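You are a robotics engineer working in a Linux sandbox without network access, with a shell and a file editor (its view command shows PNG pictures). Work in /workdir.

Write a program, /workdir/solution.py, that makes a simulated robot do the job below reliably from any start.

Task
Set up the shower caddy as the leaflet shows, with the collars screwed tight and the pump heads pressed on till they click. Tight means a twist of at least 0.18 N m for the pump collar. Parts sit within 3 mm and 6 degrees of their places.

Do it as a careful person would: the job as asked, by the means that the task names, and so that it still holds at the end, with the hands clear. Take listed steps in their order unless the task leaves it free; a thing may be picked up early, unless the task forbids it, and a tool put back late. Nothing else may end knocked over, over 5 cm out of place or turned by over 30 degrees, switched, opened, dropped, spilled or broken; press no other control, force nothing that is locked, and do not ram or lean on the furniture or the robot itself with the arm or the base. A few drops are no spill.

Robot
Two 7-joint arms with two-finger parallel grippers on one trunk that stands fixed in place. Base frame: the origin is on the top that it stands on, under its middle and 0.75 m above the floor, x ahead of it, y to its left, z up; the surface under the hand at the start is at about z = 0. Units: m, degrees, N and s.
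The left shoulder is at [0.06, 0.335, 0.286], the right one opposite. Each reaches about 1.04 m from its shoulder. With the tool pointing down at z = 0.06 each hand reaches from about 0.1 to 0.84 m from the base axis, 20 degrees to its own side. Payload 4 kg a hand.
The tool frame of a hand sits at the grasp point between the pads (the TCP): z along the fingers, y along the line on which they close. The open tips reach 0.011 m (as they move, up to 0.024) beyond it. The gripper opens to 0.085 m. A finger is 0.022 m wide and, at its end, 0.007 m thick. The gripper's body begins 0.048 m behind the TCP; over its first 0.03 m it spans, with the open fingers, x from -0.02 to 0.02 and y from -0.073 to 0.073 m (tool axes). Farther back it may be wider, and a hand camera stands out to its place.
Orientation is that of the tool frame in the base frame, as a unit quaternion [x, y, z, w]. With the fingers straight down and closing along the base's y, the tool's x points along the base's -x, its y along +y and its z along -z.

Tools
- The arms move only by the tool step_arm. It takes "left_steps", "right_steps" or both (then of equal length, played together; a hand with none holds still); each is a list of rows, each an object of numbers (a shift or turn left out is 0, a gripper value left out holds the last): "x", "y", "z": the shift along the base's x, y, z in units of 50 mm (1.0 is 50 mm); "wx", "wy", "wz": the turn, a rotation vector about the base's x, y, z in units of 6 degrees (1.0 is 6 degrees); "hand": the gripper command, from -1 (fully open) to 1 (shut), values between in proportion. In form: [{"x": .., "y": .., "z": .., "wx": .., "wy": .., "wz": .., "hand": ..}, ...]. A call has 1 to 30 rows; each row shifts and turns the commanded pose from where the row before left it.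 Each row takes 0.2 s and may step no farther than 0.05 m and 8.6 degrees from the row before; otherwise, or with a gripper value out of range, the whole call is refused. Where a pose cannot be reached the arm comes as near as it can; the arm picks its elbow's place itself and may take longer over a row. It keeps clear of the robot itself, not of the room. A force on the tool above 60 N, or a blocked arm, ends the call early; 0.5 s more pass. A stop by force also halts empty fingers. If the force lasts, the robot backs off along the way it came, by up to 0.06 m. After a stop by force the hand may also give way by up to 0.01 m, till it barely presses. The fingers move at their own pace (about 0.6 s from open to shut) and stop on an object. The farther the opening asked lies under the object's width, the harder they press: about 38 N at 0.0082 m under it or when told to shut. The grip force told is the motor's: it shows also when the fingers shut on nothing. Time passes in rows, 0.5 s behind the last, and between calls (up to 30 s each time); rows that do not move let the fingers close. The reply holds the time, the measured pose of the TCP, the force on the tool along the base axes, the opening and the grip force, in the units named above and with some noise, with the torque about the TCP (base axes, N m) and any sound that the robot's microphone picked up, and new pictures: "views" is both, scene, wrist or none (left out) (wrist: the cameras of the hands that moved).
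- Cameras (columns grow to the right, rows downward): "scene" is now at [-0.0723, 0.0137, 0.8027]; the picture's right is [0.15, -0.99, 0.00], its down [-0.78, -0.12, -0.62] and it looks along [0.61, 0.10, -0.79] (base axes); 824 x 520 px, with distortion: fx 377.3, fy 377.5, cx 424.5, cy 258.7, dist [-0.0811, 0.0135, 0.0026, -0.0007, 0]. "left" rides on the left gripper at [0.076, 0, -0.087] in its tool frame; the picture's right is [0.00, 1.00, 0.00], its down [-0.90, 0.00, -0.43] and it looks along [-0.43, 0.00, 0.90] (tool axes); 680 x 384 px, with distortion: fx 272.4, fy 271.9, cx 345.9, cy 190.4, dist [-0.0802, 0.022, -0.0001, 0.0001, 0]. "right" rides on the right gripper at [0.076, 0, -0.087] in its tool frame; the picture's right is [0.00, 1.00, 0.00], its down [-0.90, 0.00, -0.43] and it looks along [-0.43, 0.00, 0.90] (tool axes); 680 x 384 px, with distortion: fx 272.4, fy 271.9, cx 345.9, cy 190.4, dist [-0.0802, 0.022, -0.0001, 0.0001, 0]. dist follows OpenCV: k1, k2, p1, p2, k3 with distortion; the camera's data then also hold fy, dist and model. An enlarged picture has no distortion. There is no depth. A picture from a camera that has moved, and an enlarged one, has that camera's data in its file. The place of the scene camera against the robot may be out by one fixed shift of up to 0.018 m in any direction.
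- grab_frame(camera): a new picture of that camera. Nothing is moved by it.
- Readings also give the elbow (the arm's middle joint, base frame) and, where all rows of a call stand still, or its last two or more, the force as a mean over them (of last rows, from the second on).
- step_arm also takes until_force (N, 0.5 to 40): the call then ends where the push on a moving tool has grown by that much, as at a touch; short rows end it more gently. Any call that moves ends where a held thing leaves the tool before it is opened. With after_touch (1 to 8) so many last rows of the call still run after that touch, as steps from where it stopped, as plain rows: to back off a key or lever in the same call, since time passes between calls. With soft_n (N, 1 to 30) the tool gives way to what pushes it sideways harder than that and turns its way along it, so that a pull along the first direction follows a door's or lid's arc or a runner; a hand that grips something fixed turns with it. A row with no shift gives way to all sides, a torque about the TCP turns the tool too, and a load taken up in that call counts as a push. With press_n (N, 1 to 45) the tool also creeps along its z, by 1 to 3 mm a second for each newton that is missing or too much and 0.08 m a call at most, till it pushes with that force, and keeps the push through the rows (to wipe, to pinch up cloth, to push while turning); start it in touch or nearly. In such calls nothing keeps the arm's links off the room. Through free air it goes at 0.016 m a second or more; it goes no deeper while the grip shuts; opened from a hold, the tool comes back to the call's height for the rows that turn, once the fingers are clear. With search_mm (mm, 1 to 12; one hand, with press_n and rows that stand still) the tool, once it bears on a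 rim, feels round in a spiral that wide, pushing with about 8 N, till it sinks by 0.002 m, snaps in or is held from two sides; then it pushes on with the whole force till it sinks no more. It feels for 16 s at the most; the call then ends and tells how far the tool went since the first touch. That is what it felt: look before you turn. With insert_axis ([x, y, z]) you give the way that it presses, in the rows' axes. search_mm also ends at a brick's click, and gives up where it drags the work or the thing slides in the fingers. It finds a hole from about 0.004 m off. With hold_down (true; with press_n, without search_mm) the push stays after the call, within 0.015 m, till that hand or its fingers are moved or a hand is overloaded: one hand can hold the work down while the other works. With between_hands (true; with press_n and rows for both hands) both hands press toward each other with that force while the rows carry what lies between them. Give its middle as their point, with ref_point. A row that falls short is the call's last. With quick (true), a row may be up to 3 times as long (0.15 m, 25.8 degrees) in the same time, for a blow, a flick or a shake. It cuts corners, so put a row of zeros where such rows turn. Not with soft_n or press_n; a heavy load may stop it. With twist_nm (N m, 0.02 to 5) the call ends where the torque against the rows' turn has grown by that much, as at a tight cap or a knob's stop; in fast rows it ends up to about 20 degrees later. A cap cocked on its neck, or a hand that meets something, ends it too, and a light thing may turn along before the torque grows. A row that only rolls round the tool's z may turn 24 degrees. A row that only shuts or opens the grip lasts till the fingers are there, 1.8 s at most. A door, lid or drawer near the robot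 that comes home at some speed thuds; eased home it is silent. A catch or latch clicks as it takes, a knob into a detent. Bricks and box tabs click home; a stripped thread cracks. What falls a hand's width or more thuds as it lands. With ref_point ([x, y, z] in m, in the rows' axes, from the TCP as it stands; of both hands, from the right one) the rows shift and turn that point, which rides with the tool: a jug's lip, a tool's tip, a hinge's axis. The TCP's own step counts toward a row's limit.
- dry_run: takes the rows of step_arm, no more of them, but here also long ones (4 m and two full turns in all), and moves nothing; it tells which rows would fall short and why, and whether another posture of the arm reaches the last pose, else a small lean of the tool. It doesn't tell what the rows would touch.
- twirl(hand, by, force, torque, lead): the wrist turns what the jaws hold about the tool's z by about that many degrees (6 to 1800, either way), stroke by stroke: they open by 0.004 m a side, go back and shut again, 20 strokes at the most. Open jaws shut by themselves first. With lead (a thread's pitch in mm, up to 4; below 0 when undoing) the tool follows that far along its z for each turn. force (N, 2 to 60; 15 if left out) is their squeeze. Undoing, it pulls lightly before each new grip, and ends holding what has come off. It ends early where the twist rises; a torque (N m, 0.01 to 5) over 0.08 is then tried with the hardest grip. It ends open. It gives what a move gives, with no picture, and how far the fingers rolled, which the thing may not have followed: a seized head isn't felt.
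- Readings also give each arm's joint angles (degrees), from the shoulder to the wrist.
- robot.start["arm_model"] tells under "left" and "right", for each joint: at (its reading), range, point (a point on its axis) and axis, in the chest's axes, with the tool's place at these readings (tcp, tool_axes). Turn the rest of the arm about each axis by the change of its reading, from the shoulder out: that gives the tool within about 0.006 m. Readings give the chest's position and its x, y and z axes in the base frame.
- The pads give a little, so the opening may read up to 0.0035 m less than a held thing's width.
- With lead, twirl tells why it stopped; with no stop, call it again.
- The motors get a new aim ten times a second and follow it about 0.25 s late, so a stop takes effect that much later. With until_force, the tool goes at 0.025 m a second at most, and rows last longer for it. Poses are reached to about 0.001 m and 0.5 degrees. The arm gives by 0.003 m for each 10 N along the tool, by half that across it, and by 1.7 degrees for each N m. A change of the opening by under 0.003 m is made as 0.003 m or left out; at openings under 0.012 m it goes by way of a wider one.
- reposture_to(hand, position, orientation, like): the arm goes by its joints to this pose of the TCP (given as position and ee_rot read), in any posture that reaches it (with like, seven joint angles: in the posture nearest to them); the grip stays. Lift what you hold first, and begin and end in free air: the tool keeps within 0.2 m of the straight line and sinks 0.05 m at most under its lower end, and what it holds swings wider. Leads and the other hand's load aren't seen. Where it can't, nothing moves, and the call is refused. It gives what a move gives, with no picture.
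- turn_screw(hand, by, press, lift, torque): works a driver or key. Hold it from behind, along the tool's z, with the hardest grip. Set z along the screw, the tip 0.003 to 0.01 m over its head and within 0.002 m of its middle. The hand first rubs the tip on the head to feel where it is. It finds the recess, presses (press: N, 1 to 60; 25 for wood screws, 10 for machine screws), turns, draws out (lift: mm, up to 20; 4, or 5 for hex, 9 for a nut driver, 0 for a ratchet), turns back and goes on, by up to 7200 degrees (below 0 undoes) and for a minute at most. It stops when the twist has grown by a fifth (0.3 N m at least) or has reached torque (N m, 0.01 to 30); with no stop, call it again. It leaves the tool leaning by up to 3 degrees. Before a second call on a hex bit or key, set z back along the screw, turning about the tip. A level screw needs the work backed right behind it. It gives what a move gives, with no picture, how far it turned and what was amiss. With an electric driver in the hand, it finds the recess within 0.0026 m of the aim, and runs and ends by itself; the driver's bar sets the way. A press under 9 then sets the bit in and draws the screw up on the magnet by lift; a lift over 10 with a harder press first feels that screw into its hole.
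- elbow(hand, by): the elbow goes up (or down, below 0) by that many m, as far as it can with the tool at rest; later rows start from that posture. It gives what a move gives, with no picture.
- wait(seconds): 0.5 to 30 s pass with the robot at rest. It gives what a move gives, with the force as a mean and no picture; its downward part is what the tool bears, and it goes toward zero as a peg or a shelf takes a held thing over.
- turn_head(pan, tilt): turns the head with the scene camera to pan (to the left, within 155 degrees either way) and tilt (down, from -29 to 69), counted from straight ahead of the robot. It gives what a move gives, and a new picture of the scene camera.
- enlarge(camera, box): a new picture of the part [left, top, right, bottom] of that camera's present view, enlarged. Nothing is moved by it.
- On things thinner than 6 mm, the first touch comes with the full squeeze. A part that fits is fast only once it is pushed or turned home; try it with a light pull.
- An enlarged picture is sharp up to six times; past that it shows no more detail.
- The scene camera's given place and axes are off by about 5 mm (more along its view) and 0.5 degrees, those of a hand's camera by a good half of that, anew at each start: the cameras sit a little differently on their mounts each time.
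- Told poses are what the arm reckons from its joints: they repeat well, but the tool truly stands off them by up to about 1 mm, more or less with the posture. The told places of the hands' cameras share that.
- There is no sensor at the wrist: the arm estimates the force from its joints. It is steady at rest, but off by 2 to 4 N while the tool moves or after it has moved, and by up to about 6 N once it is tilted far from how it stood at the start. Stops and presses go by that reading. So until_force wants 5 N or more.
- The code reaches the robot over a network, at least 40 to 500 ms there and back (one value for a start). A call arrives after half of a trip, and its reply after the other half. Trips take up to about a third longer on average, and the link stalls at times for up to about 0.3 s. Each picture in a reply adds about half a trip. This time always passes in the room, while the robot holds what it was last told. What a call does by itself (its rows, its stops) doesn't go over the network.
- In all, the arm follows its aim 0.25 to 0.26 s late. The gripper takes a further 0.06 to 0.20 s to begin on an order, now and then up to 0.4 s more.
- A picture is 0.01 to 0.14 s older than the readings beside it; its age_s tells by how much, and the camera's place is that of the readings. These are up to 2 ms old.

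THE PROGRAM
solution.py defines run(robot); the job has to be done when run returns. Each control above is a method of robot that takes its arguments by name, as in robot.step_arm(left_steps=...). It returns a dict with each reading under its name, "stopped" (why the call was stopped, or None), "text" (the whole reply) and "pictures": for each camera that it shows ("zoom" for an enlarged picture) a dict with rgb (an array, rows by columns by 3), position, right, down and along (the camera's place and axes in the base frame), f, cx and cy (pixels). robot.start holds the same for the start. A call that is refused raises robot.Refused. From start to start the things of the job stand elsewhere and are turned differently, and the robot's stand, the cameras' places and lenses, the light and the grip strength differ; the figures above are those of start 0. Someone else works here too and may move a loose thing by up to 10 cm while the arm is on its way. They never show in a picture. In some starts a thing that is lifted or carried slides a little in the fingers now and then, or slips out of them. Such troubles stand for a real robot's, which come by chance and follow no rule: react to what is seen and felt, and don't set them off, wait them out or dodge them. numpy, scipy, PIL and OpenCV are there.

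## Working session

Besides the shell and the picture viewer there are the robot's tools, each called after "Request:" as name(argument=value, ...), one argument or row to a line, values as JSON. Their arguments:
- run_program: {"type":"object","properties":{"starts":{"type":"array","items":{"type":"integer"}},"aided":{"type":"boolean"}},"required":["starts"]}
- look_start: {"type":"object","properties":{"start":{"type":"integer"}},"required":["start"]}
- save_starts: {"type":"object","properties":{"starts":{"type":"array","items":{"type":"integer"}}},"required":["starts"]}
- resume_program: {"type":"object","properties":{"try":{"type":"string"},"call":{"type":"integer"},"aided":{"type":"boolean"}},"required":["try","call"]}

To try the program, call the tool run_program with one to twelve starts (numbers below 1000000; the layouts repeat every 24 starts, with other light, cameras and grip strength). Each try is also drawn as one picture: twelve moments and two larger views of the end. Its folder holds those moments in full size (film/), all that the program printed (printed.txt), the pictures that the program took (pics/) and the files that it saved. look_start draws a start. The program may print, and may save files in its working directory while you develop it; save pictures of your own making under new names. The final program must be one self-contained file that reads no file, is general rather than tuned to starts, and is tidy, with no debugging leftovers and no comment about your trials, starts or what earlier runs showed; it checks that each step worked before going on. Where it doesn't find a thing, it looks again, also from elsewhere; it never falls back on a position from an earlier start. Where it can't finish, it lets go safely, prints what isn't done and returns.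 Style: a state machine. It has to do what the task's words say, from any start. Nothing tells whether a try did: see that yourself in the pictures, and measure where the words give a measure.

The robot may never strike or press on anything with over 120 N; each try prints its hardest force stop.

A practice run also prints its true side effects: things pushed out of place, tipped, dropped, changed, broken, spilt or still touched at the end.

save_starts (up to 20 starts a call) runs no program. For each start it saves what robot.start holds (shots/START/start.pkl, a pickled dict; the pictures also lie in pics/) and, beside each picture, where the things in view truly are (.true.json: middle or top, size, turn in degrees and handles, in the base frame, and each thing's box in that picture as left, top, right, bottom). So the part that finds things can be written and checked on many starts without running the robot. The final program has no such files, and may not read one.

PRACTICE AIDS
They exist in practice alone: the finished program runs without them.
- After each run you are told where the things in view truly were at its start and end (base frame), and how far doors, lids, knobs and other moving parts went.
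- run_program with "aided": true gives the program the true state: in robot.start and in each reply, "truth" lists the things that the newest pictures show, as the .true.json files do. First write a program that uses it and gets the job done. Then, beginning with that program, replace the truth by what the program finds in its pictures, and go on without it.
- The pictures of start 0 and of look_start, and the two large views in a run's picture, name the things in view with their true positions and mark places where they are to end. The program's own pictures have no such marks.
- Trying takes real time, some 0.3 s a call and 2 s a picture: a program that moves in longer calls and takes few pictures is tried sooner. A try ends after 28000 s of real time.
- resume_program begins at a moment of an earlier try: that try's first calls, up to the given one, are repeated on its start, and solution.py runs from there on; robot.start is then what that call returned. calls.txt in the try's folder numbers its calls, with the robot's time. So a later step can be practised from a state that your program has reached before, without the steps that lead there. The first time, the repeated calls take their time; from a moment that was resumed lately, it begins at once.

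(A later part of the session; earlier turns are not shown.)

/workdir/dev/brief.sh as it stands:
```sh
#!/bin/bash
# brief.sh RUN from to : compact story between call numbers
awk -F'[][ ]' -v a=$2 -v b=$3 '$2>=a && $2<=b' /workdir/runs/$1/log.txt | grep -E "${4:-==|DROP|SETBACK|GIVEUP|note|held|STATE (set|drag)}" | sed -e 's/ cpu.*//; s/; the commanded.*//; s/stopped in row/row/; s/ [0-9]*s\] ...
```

Request:
run_program(
  starts=[6,9,10,11,14,16,20],
  aided=true,
)

```text
start 6: the program ran to its end; ended at 1534 s after 588 calls; force stops 1, the hardest at 60 N; side effects: none; picture: runs/021_start6/film.png
truly, at the start (base frame, m): shower caddy middle [0.49, -0.066, 0.015], turned 131.0 degrees; refill bottle middle [0.68, -0.335, 0.068], turned 135.0 degrees; pump tube middle [0.267, 0.06, 0.084], turned 130.0 degrees; name plate middle [0.68, -0.229, 0.021], turned 135.0 degrees; refill bottle middle [0.627, -0.281, 0.068], turned 135.0 degrees; pump tube middle [0.219, 0.118, 0.084], turned 130.0 degrees; name plate middle [0.786, -0.335, 0.021], turned 135.0 degrees; refill bottle middle [0.733, -0.388, 0.068], turned 135.0 degrees; pump tube middle [0.17, 0.175, 0.084], turned 130.0 degrees; name plate middle [0.733, -0.282, 0.021], turned 135.0 degrees; drip dish middle [0.85, -0.272, 0.023], turned 135.0 degrees; soap grid middle [0.793, -0.215, 0.02], turned 135.0 degrees; olive soap middle [0.739, -0.105, 0.021], turned -138.0 degrees; hand brush middle [0.368, 0.243, 0.054], turned 130.0 degrees; pump collar middle [0.341, 0.087, 0.019], turned 16.0 degrees; pump head middle [0.371, 0.147, 0.032], turned 130.0 degrees
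truly, at the end (base frame, m): shower caddy middle [0.49, -0.066, 0.015], turned 132.0 degrees; refill bottle middle [0.564, -0.172, 0.064], turned -138.0 degrees; pump tube middle [0.514, -0.116, 0.086], turned 102.0 degrees; name plate middle [0.601, -0.138, 0.035], turned 131.0 degrees; refill bottle middle [0.514, -0.116, 0.064], turned 42.0 degrees; pump tube middle [0.564, -0.172, 0.086], turned 72.0 degrees; name plate middle [0.552, -0.083, 0.035], turned -49.0 degrees; refill bottle middle [0.464, -0.06, 0.064], turned 132.0 degrees; pump tube middle [0.464, -0.059, 0.086], turned 27.0 degrees; name plate middle [0.503, -0.026, 0.035], turned -49.0 degrees; drip dish middle [0.406, 0.03, 0.033], turned -49.0 degrees; soap grid middle [0.406, 0.03, 0.045], turned 131.0 degrees; olive soap middle [0.406, 0.03, 0.063], turned -49.0 degrees; hand brush middle [0.43, -0.022, 0.052], turned 132.0 degrees; pump collar middle [0.564, -0.172, 0.115], turned -39.0 degrees; pump head middle [0.572, -0.165, 0.155], turned 132.0 degrees
collar: it does not go in
collar: it does not go in
collar: it does not go in
collar: the right arm was stopped: stopped in row 5 (right hand): the held thing left the tool; the commanded pose is now the measured one
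collar: the right arm was stopped: stopped in row 6 (right hand): the held thing left the tool; the commanded pose is now the measured one
teal plate: it has slid too far in the fingers
teal plate: it had to be put down
teal plate: it is not where it was
dish: the right arm was stopped: stopped in row 4 (right hand): the held thing left the tool; the commanded pose is now the measured one
the caddy is set up

start 9: the program ran to its end; ended at 1177 s after 502 calls; force stops 0; side effects: none; picture: runs/021_start9/film.png
truly, at the start (base frame, m): shower caddy middle [0.481, -0.153, 0.015], turned 59.0 degrees; refill bottle middle [0.607, -0.424, 0.068], turned -137.0 degrees; pump tube middle [0.422, 0.114, 0.084], turned 83.0 degrees; name plate middle [0.481, -0.395, 0.021], turned 88.0 degrees; refill bottle middle [0.406, -0.392, 0.068], turned 88.0 degrees; pump tube middle [0.422, 0.189, 0.084], turned 96.0 degrees; name plate middle [0.476, -0.545, 0.021], turned 88.0 degrees; refill bottle middle [0.395, -0.573, 0.068], turned 119.0 degrees; pump tube middle [0.422, 0.264, 0.084], turned 101.0 degrees; name plate middle [0.479, -0.47, 0.021], turned 88.0 degrees; drip dish middle [0.543, -0.592, 0.022], turned 176.0 degrees; soap grid middle [0.626, -0.517, 0.02], turned 172.0 degrees; olive soap middle [0.525, -0.386, 0.023], turned 176.0 degrees; hand brush middle [0.473, 0.167, 0.021], turned 5.0 degrees; pump collar middle [0.616, 0.29, 0.019], turned -33.0 degrees; pump head middle [0.558, 0.112, 0.032], turned 81.0 degrees
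truly, at the end (base frame, m): shower caddy middle [0.48, -0.154, 0.015], turned 59.0 degrees; refill bottle middle [0.401, -0.256, 0.064], turned -121.0 degrees; pump tube middle [0.401, -0.256, 0.086], turned 51.0 degrees; name plate middle [0.444, -0.283, 0.035], turned 59.0 degrees; refill bottle middle [0.44, -0.191, 0.064], turned 149.0 degrees; pump tube middle [0.44, -0.192, 0.086], turned 50.0 degrees; name plate middle [0.483, -0.218, 0.035], turned 59.0 degrees; refill bottle middle [0.479, -0.127, 0.064], turned -121.0 degrees; pump tube middle [0.479, -0.127, 0.087], turned 69.0 degrees; name plate middle [0.522, -0.154, 0.035], turned 59.0 degrees; drip dish middle [0.545, -0.044, 0.033], turned -121.0 degrees; soap grid middle [0.545, -0.044, 0.045], turned -121.0 degrees; olive soap middle [0.548, -0.045, 0.063], turned -122.0 degrees; hand brush middle [0.504, -0.083, 0.052], turned -122.0 degrees; pump collar middle [0.401, -0.256, 0.115], turned -91.0 degrees; pump head middle [0.449, -0.197, 0.156], turned 59.0 degrees
purple bottle: the right arm was stopped: stopped in row 8 (right hand): the held thing left the tool; the commanded pose is now the measured one
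collar: it is not to be found
GIVEUP collar
head: dropped on purpose
the caddy is set up

start 10: the program ran to its end; ended at 1248 s after 474 calls; force stops 0; side effects: none; picture: runs/021_start10/film.png
truly, at the start (base frame, m): shower caddy middle [0.507, -0.035, 0.015], turned -169.0 degrees; refill bottle middle [0.701, -0.303, 0.068], turned 132.0 degrees; pump tube middle [0.29, 0.071, 0.084], turned 135.0 degrees; name plate middle [0.707, -0.197, 0.021], turned 132.0 degrees; refill bottle middle [0.651, -0.247, 0.068], turned 132.0 degrees; pump tube middle [0.237, 0.124, 0.084], turned 135.0 degrees; name plate middle [0.807, -0.309, 0.021], turned 132.0 degrees; refill bottle middle [0.751, -0.359, 0.068], turned 132.0 degrees; pump tube middle [0.184, 0.177, 0.084], turned 135.0 degrees; name plate middle [0.757, -0.253, 0.021], turned 132.0 degrees; drip dish middle [0.874, -0.279, 0.023], turned -82.0 degrees; soap grid middle [0.821, -0.19, 0.02], turned 132.0 degrees; olive soap middle [0.771, -0.134, 0.023], turned 132.0 degrees; hand brush middle [0.301, 0.331, 0.054], turned -72.0 degrees; pump collar middle [0.44, 0.215, 0.019], turned -110.0 degrees; pump head middle [0.386, 0.166, 0.032], turned 135.0 degrees
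truly, at the end (base frame, m): shower caddy middle [0.505, -0.036, 0.015], turned -169.0 degrees; refill bottle middle [0.634, -0.025, 0.064], turned -169.0 degrees; pump tube middle [0.634, -0.025, 0.086], turned 103.0 degrees; name plate middle [0.623, 0.024, 0.035], turned 11.0 degrees; refill bottle middle [0.56, -0.04, 0.064], turned 101.0 degrees; pump tube middle [0.56, -0.04, 0.086], turned 85.0 degrees; name plate middle [0.55, 0.01, 0.035], turned 11.0 degrees; refill bottle middle [0.487, -0.055, 0.064], turned 101.0 degrees; pump tube middle [0.488, -0.054, 0.086], turned 56.0 degrees; name plate middle [0.477, -0.005, 0.035], turned 11.0 degrees; drip dish middle [0.38, -0.061, 0.033], turned 12.0 degrees; soap grid middle [0.38, -0.062, 0.045], turned -169.0 degrees; olive soap middle [0.38, -0.06, 0.063], turned -169.0 degrees; hand brush middle [0.436, -0.065, 0.052], turned -168.0 degrees; pump collar middle [0.634, -0.025, 0.115], turned -155.0 degrees; pump head middle [0.632, -0.015, 0.155], turned -168.0 degrees
orange bottle: dropped on purpose
orange bottle: the right arm was stopped: stopped in row 4 (right hand): the held thing left the tool; the commanded pose is now the measured one
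grid: dropped on purpose
the caddy is set up

start 11: the program ran to its end; ended at 1151 s after 435 calls; force stops 0; side effects: none; picture: runs/021_start11/film.png
truly, at the start (base frame, m): shower caddy middle [0.512, -0.026, 0.015], turned 137.0 degrees; refill bottle middle [0.373, -0.367, 0.068], turned 60.0 degrees; pump tube middle [0.405, 0.195, 0.084], turned 90.0 degrees; name plate middle [0.48, -0.295, 0.021], turned 90.0 degrees; refill bottle middle [0.384, -0.278, 0.068], turned -102.0 degrees; pump tube middle [0.405, 0.27, 0.084], turned 90.0 degrees; name plate middle [0.48, -0.445, 0.021], turned 90.0 degrees; refill bottle middle [0.339, -0.443, 0.061], turned -85.0 degrees; pump tube middle [0.405, 0.345, 0.084], turned 90.0 degrees; name plate middle [0.48, -0.37, 0.021], turned 90.0 degrees; drip dish middle [0.565, -0.471, 0.023], turned -31.0 degrees; soap grid middle [0.57, -0.365, 0.02], turned 90.0 degrees; olive soap middle [0.609, -0.267, 0.023], turned -20.0 degrees; hand brush middle [0.486, 0.35, 0.054], turned 112.0 degrees; pump collar middle [0.461, 0.183, 0.019], turned 71.0 degrees; pump head middle [0.54, 0.195, 0.032], turned 90.0 degrees
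truly, at the end (base frame, m): shower caddy middle [0.51, -0.029, 0.015], turned 136.0 degrees; refill bottle middle [0.591, -0.129, 0.064], turned 136.0 degrees; pump tube middle [0.591, -0.129, 0.086], turned 53.0 degrees; name plate middle [0.627, -0.093, 0.035], turned 136.0 degrees; refill bottle middle [0.537, -0.077, 0.064], turned -134.0 degrees; pump tube middle [0.537, -0.077, 0.086], turned 61.0 degrees; name plate middle [0.573, -0.041, 0.035], turned 136.0 degrees; refill bottle middle [0.484, -0.025, 0.064], turned 46.0 degrees; pump tube middle [0.484, -0.025, 0.086], turned 41.0 degrees; name plate middle [0.52, 0.012, 0.035], turned 136.0 degrees; drip dish middle [0.419, 0.061, 0.033], turned -45.0 degrees; soap grid middle [0.419, 0.061, 0.045], turned 136.0 degrees; olive soap middle [0.42, 0.061, 0.063], turned -44.0 degrees; hand brush middle [0.448, 0.012, 0.052], turned -45.0 degrees; pump collar middle [0.537, -0.077, 0.115], turned -62.0 degrees; pump head middle [0.599, -0.122, 0.155], turned 135.0 degrees
the caddy is set up

start 14: the program ran to its end; ended at 2174 s after 821 calls; force stops 0; side effects: none; picture: runs/021_start14/film.png
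truly, at the start (base frame, m): shower caddy middle [0.519, -0.041, 0.015], turned -73.0 degrees; refill bottle middle [0.689, -0.329, 0.068], turned 135.0 degrees; pump tube middle [0.295, 0.073, 0.084], turned 135.0 degrees; name plate middle [0.689, -0.223, 0.021], turned 135.0 degrees; refill bottle middle [0.545, -0.305, 0.055], turned 131.0 degrees; pump tube middle [0.242, 0.126, 0.084], turned 135.0 degrees; name plate middle [0.795, -0.329, 0.021], turned 135.0 degrees; refill bottle middle [0.702, -0.436, 0.06], turned -135.0 degrees; pump tube middle [0.189, 0.179, 0.084], turned 135.0 degrees; name plate middle [0.742, -0.276, 0.021], turned 135.0 degrees; drip dish middle [0.896, -0.261, 0.023], turned -89.0 degrees; soap grid middle [0.803, -0.209, 0.02], turned 135.0 degrees; olive soap middle [0.718, -0.166, 0.023], turned 111.0 degrees; hand brush middle [0.3, 0.17, 0.054], turned -101.0 degrees; pump collar middle [0.464, 0.227, 0.019], turned -83.0 degrees; pump head middle [0.391, 0.17, 0.032], turned 135.0 degrees
truly, at the end (base frame, m): shower caddy middle [0.519, -0.041, 0.015], turned -73.0 degrees; refill bottle middle [0.496, 0.086, 0.064], turned -163.0 degrees; pump tube middle [0.496, 0.087, 0.086], turned 120.0 degrees; name plate middle [0.447, 0.071, 0.035], turned 107.0 degrees; refill bottle middle [0.518, 0.015, 0.064], turned 17.0 degrees; pump tube middle [0.519, 0.014, 0.086], turned 109.0 degrees; name plate middle [0.492, -0.057, 0.032], turned 116.0 degrees; refill bottle middle [0.541, -0.058, 0.064], turned 17.0 degrees; pump tube middle [0.541, -0.058, 0.086], turned 76.0 degrees; name plate middle [0.38, -0.06, 0.017], turned -150.0 degrees; drip dish middle [0.558, -0.164, 0.033], turned -73.0 degrees; soap grid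 middle [0.558, -0.163, 0.045], turned 107.0 degrees; olive soap middle [0.557, -0.163, 0.063], turned -73.0 degrees; hand brush middle [0.556, -0.107, 0.052], turned 107.0 degrees; pump collar middle [0.496, 0.086, 0.115], turned -107.0 degrees; pump head middle [0.486, 0.084, 0.155], turned -73.0 degrees
orange bottle: dropped on purpose
head: it does not go in
teal plate: the right arm was stopped: stopped in row 6 (right hand): the held thing left the tool; the commanded pose is now the measured one
purple plate: it does not sit in its place
purple plate: the left arm was stopped: stopped in row 30 (left hand): the held thing left the tool; the commanded pose is now the measured one
purple plate: it had to be slid along
purple plate: it had to be slid along
purple plate: it had to be slid along
purple plate: it had to be slid along
purple plate: it had to be slid along
purple plate: it had to be slid along
purple plate: it had to be slid along
GIVEUP purple plate
orange plate: it does not go in
orange plate: it does not go in
orange plate: it does not go in
orange plate: it does not go in
orange plate: it had to be put down
orange plate: it does not go in
orange plate: it does not go in
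orange plate: it does not go in
orange plate: it does not go in
orange plate: it had to be put down
GIVEUP orange plate
soap: dropped on purpose
soap: the right arm was stopped: stopped in row 3 (right hand): the held thing left the tool; the commanded pose is now the measured one
the caddy is set up

start 16: the program ran to its end; ended at 1311 s after 570 calls; force stops 0; side effects: none; picture: runs/021_start16/film.png
truly, at the start (base frame, m): shower caddy middle [0.555, -0.035, 0.015], turned -80.0 degrees; refill bottle middle [0.405, -0.37, 0.068], turned 90.0 degrees; pump tube middle [0.405, 0.195, 0.084], turned 90.0 degrees; name plate middle [0.48, -0.295, 0.021], turned 90.0 degrees; refill bottle middle [0.383, -0.257, 0.068], turned 114.0 degrees; pump tube middle [0.405, 0.27, 0.084], turned 90.0 degrees; name plate middle [0.48, -0.445, 0.021], turned 90.0 degrees; refill bottle middle [0.343, -0.446, 0.063], turned -125.0 degrees; pump tube middle [0.405, 0.345, 0.084], turned 90.0 degrees; name plate middle [0.48, -0.37, 0.021], turned 90.0 degrees; drip dish middle [0.629, -0.475, 0.023], turned 74.0 degrees; soap grid middle [0.57, -0.365, 0.02], turned 90.0 degrees; olive soap middle [0.57, -0.29, 0.023], turned 90.0 degrees; hand brush middle [0.602, 0.341, 0.054], turned 132.0 degrees; pump collar middle [0.598, 0.218, 0.019], turned 96.0 degrees; pump head middle [0.54, 0.195, 0.032], turned 90.0 degrees
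truly, at the end (base frame, m): shower caddy middle [0.555, -0.035, 0.015], turned -80.0 degrees; refill bottle middle [0.548, 0.093, 0.064], turned 100.0 degrees; pump tube middle [0.547, 0.093, 0.086], turned 70.0 degrees; name plate middle [0.497, 0.083, 0.035], turned 100.0 degrees; refill bottle middle [0.561, 0.02, 0.064], turned -169.0 degrees; pump tube middle [0.561, 0.019, 0.086], turned 73.0 degrees; name plate middle [0.51, 0.011, 0.035], turned -80.0 degrees; refill bottle middle [0.574, -0.055, 0.064], turned 11.0 degrees; pump tube middle [0.575, -0.054, 0.086], turned 60.0 degrees; name plate middle [0.524, -0.063, 0.035], turned -80.0 degrees; drip dish middle [0.579, -0.161, 0.033], turned 101.0 degrees; soap grid middle [0.579, -0.161, 0.045], turned 100.0 degrees; olive soap middle [0.58, -0.161, 0.063], turned 101.0 degrees; hand brush middle [0.583, -0.105, 0.052], turned 101.0 degrees; pump collar middle [0.548, 0.093, 0.115], turned -56.0 degrees; pump head middle [0.55, 0.017, 0.155], turned -79.0 degrees
teal bottle: dropped on purpose
collar: dropped on purpose
head: the left arm was stopped: stopped in row 6 (left hand): the held thing left the tool; the commanded pose is now the measured one
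head: it had to be put down
orange plate: it had to be slid along
the caddy is set up

start 20: the program ran to its end; ended at 1281 s after 500 calls; force stops 0; side effects: none; picture: runs/021_start20/film.png
truly, at the start (base frame, m): shower caddy middle [0.486, -0.088, 0.015], turned -21.0 degrees; refill bottle middle [0.396, -0.358, 0.068], turned 85.0 degrees; pump tube middle [0.426, 0.192, 0.084], turned 95.0 degrees; name plate middle [0.477, -0.289, 0.021], turned 85.0 degrees; refill bottle middle [0.402, -0.283, 0.068], turned 85.0 degrees; pump tube middle [0.42, 0.266, 0.084], turned 95.0 degrees; name plate middle [0.465, -0.439, 0.021], turned 85.0 degrees; refill bottle middle [0.412, -0.448, 0.068], turned -138.0 degrees; pump tube middle [0.413, 0.341, 0.084], turned 95.0 degrees; name plate middle [0.471, -0.364, 0.021], turned 85.0 degrees; drip dish middle [0.569, -0.492, 0.022], turned 118.0 degrees; soap grid middle [0.54, -0.366, 0.02], turned 101.0 degrees; olive soap middle [0.639, -0.278, 0.022], turned 71.0 degrees; hand brush middle [0.472, 0.248, 0.054], turned -151.0 degrees; pump collar middle [0.491, 0.197, 0.019], turned 95.0 degrees; pump head middle [0.561, 0.203, 0.032], turned 95.0 degrees
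truly, at the end (base frame, m): shower caddy middle [0.483, -0.088, 0.015], turned -22.0 degrees; refill bottle middle [0.371, -0.027, 0.064], turned -112.0 degrees; pump tube middle [0.371, -0.027, 0.086], turned 83.0 degrees; name plate middle [0.352, -0.074, 0.035], turned 158.0 degrees; refill bottle middle [0.44, -0.054, 0.064], turned 68.0 degrees; pump tube middle [0.441, -0.054, 0.086], turned 68.0 degrees; name plate middle [0.421, -0.102, 0.035], turned -22.0 degrees; refill bottle middle [0.51, -0.082, 0.064], turned -112.0 degrees; pump tube middle [0.51, -0.082, 0.086], turned 55.0 degrees; name plate middle [0.491, -0.13, 0.035], turned -22.0 degrees; drip dish middle [0.602, -0.136, 0.033], turned 159.0 degrees; soap grid middle [0.602, -0.136, 0.045], turned 158.0 degrees; olive soap middle [0.602, -0.135, 0.063], turned 158.0 degrees; hand brush middle [0.557, -0.102, 0.052], turned 159.0 degrees; pump collar middle [0.51, -0.082, 0.115], turned -37.0 degrees; pump head middle [0.506, -0.092, 0.155], turned -24.0 degrees
head: dropped on purpose
dish: the right arm was stopped: stopped in row 5 (right hand): the held thing left the tool; the commanded pose is now the measured one
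brush: dropped on purpose
the caddy is set up
```

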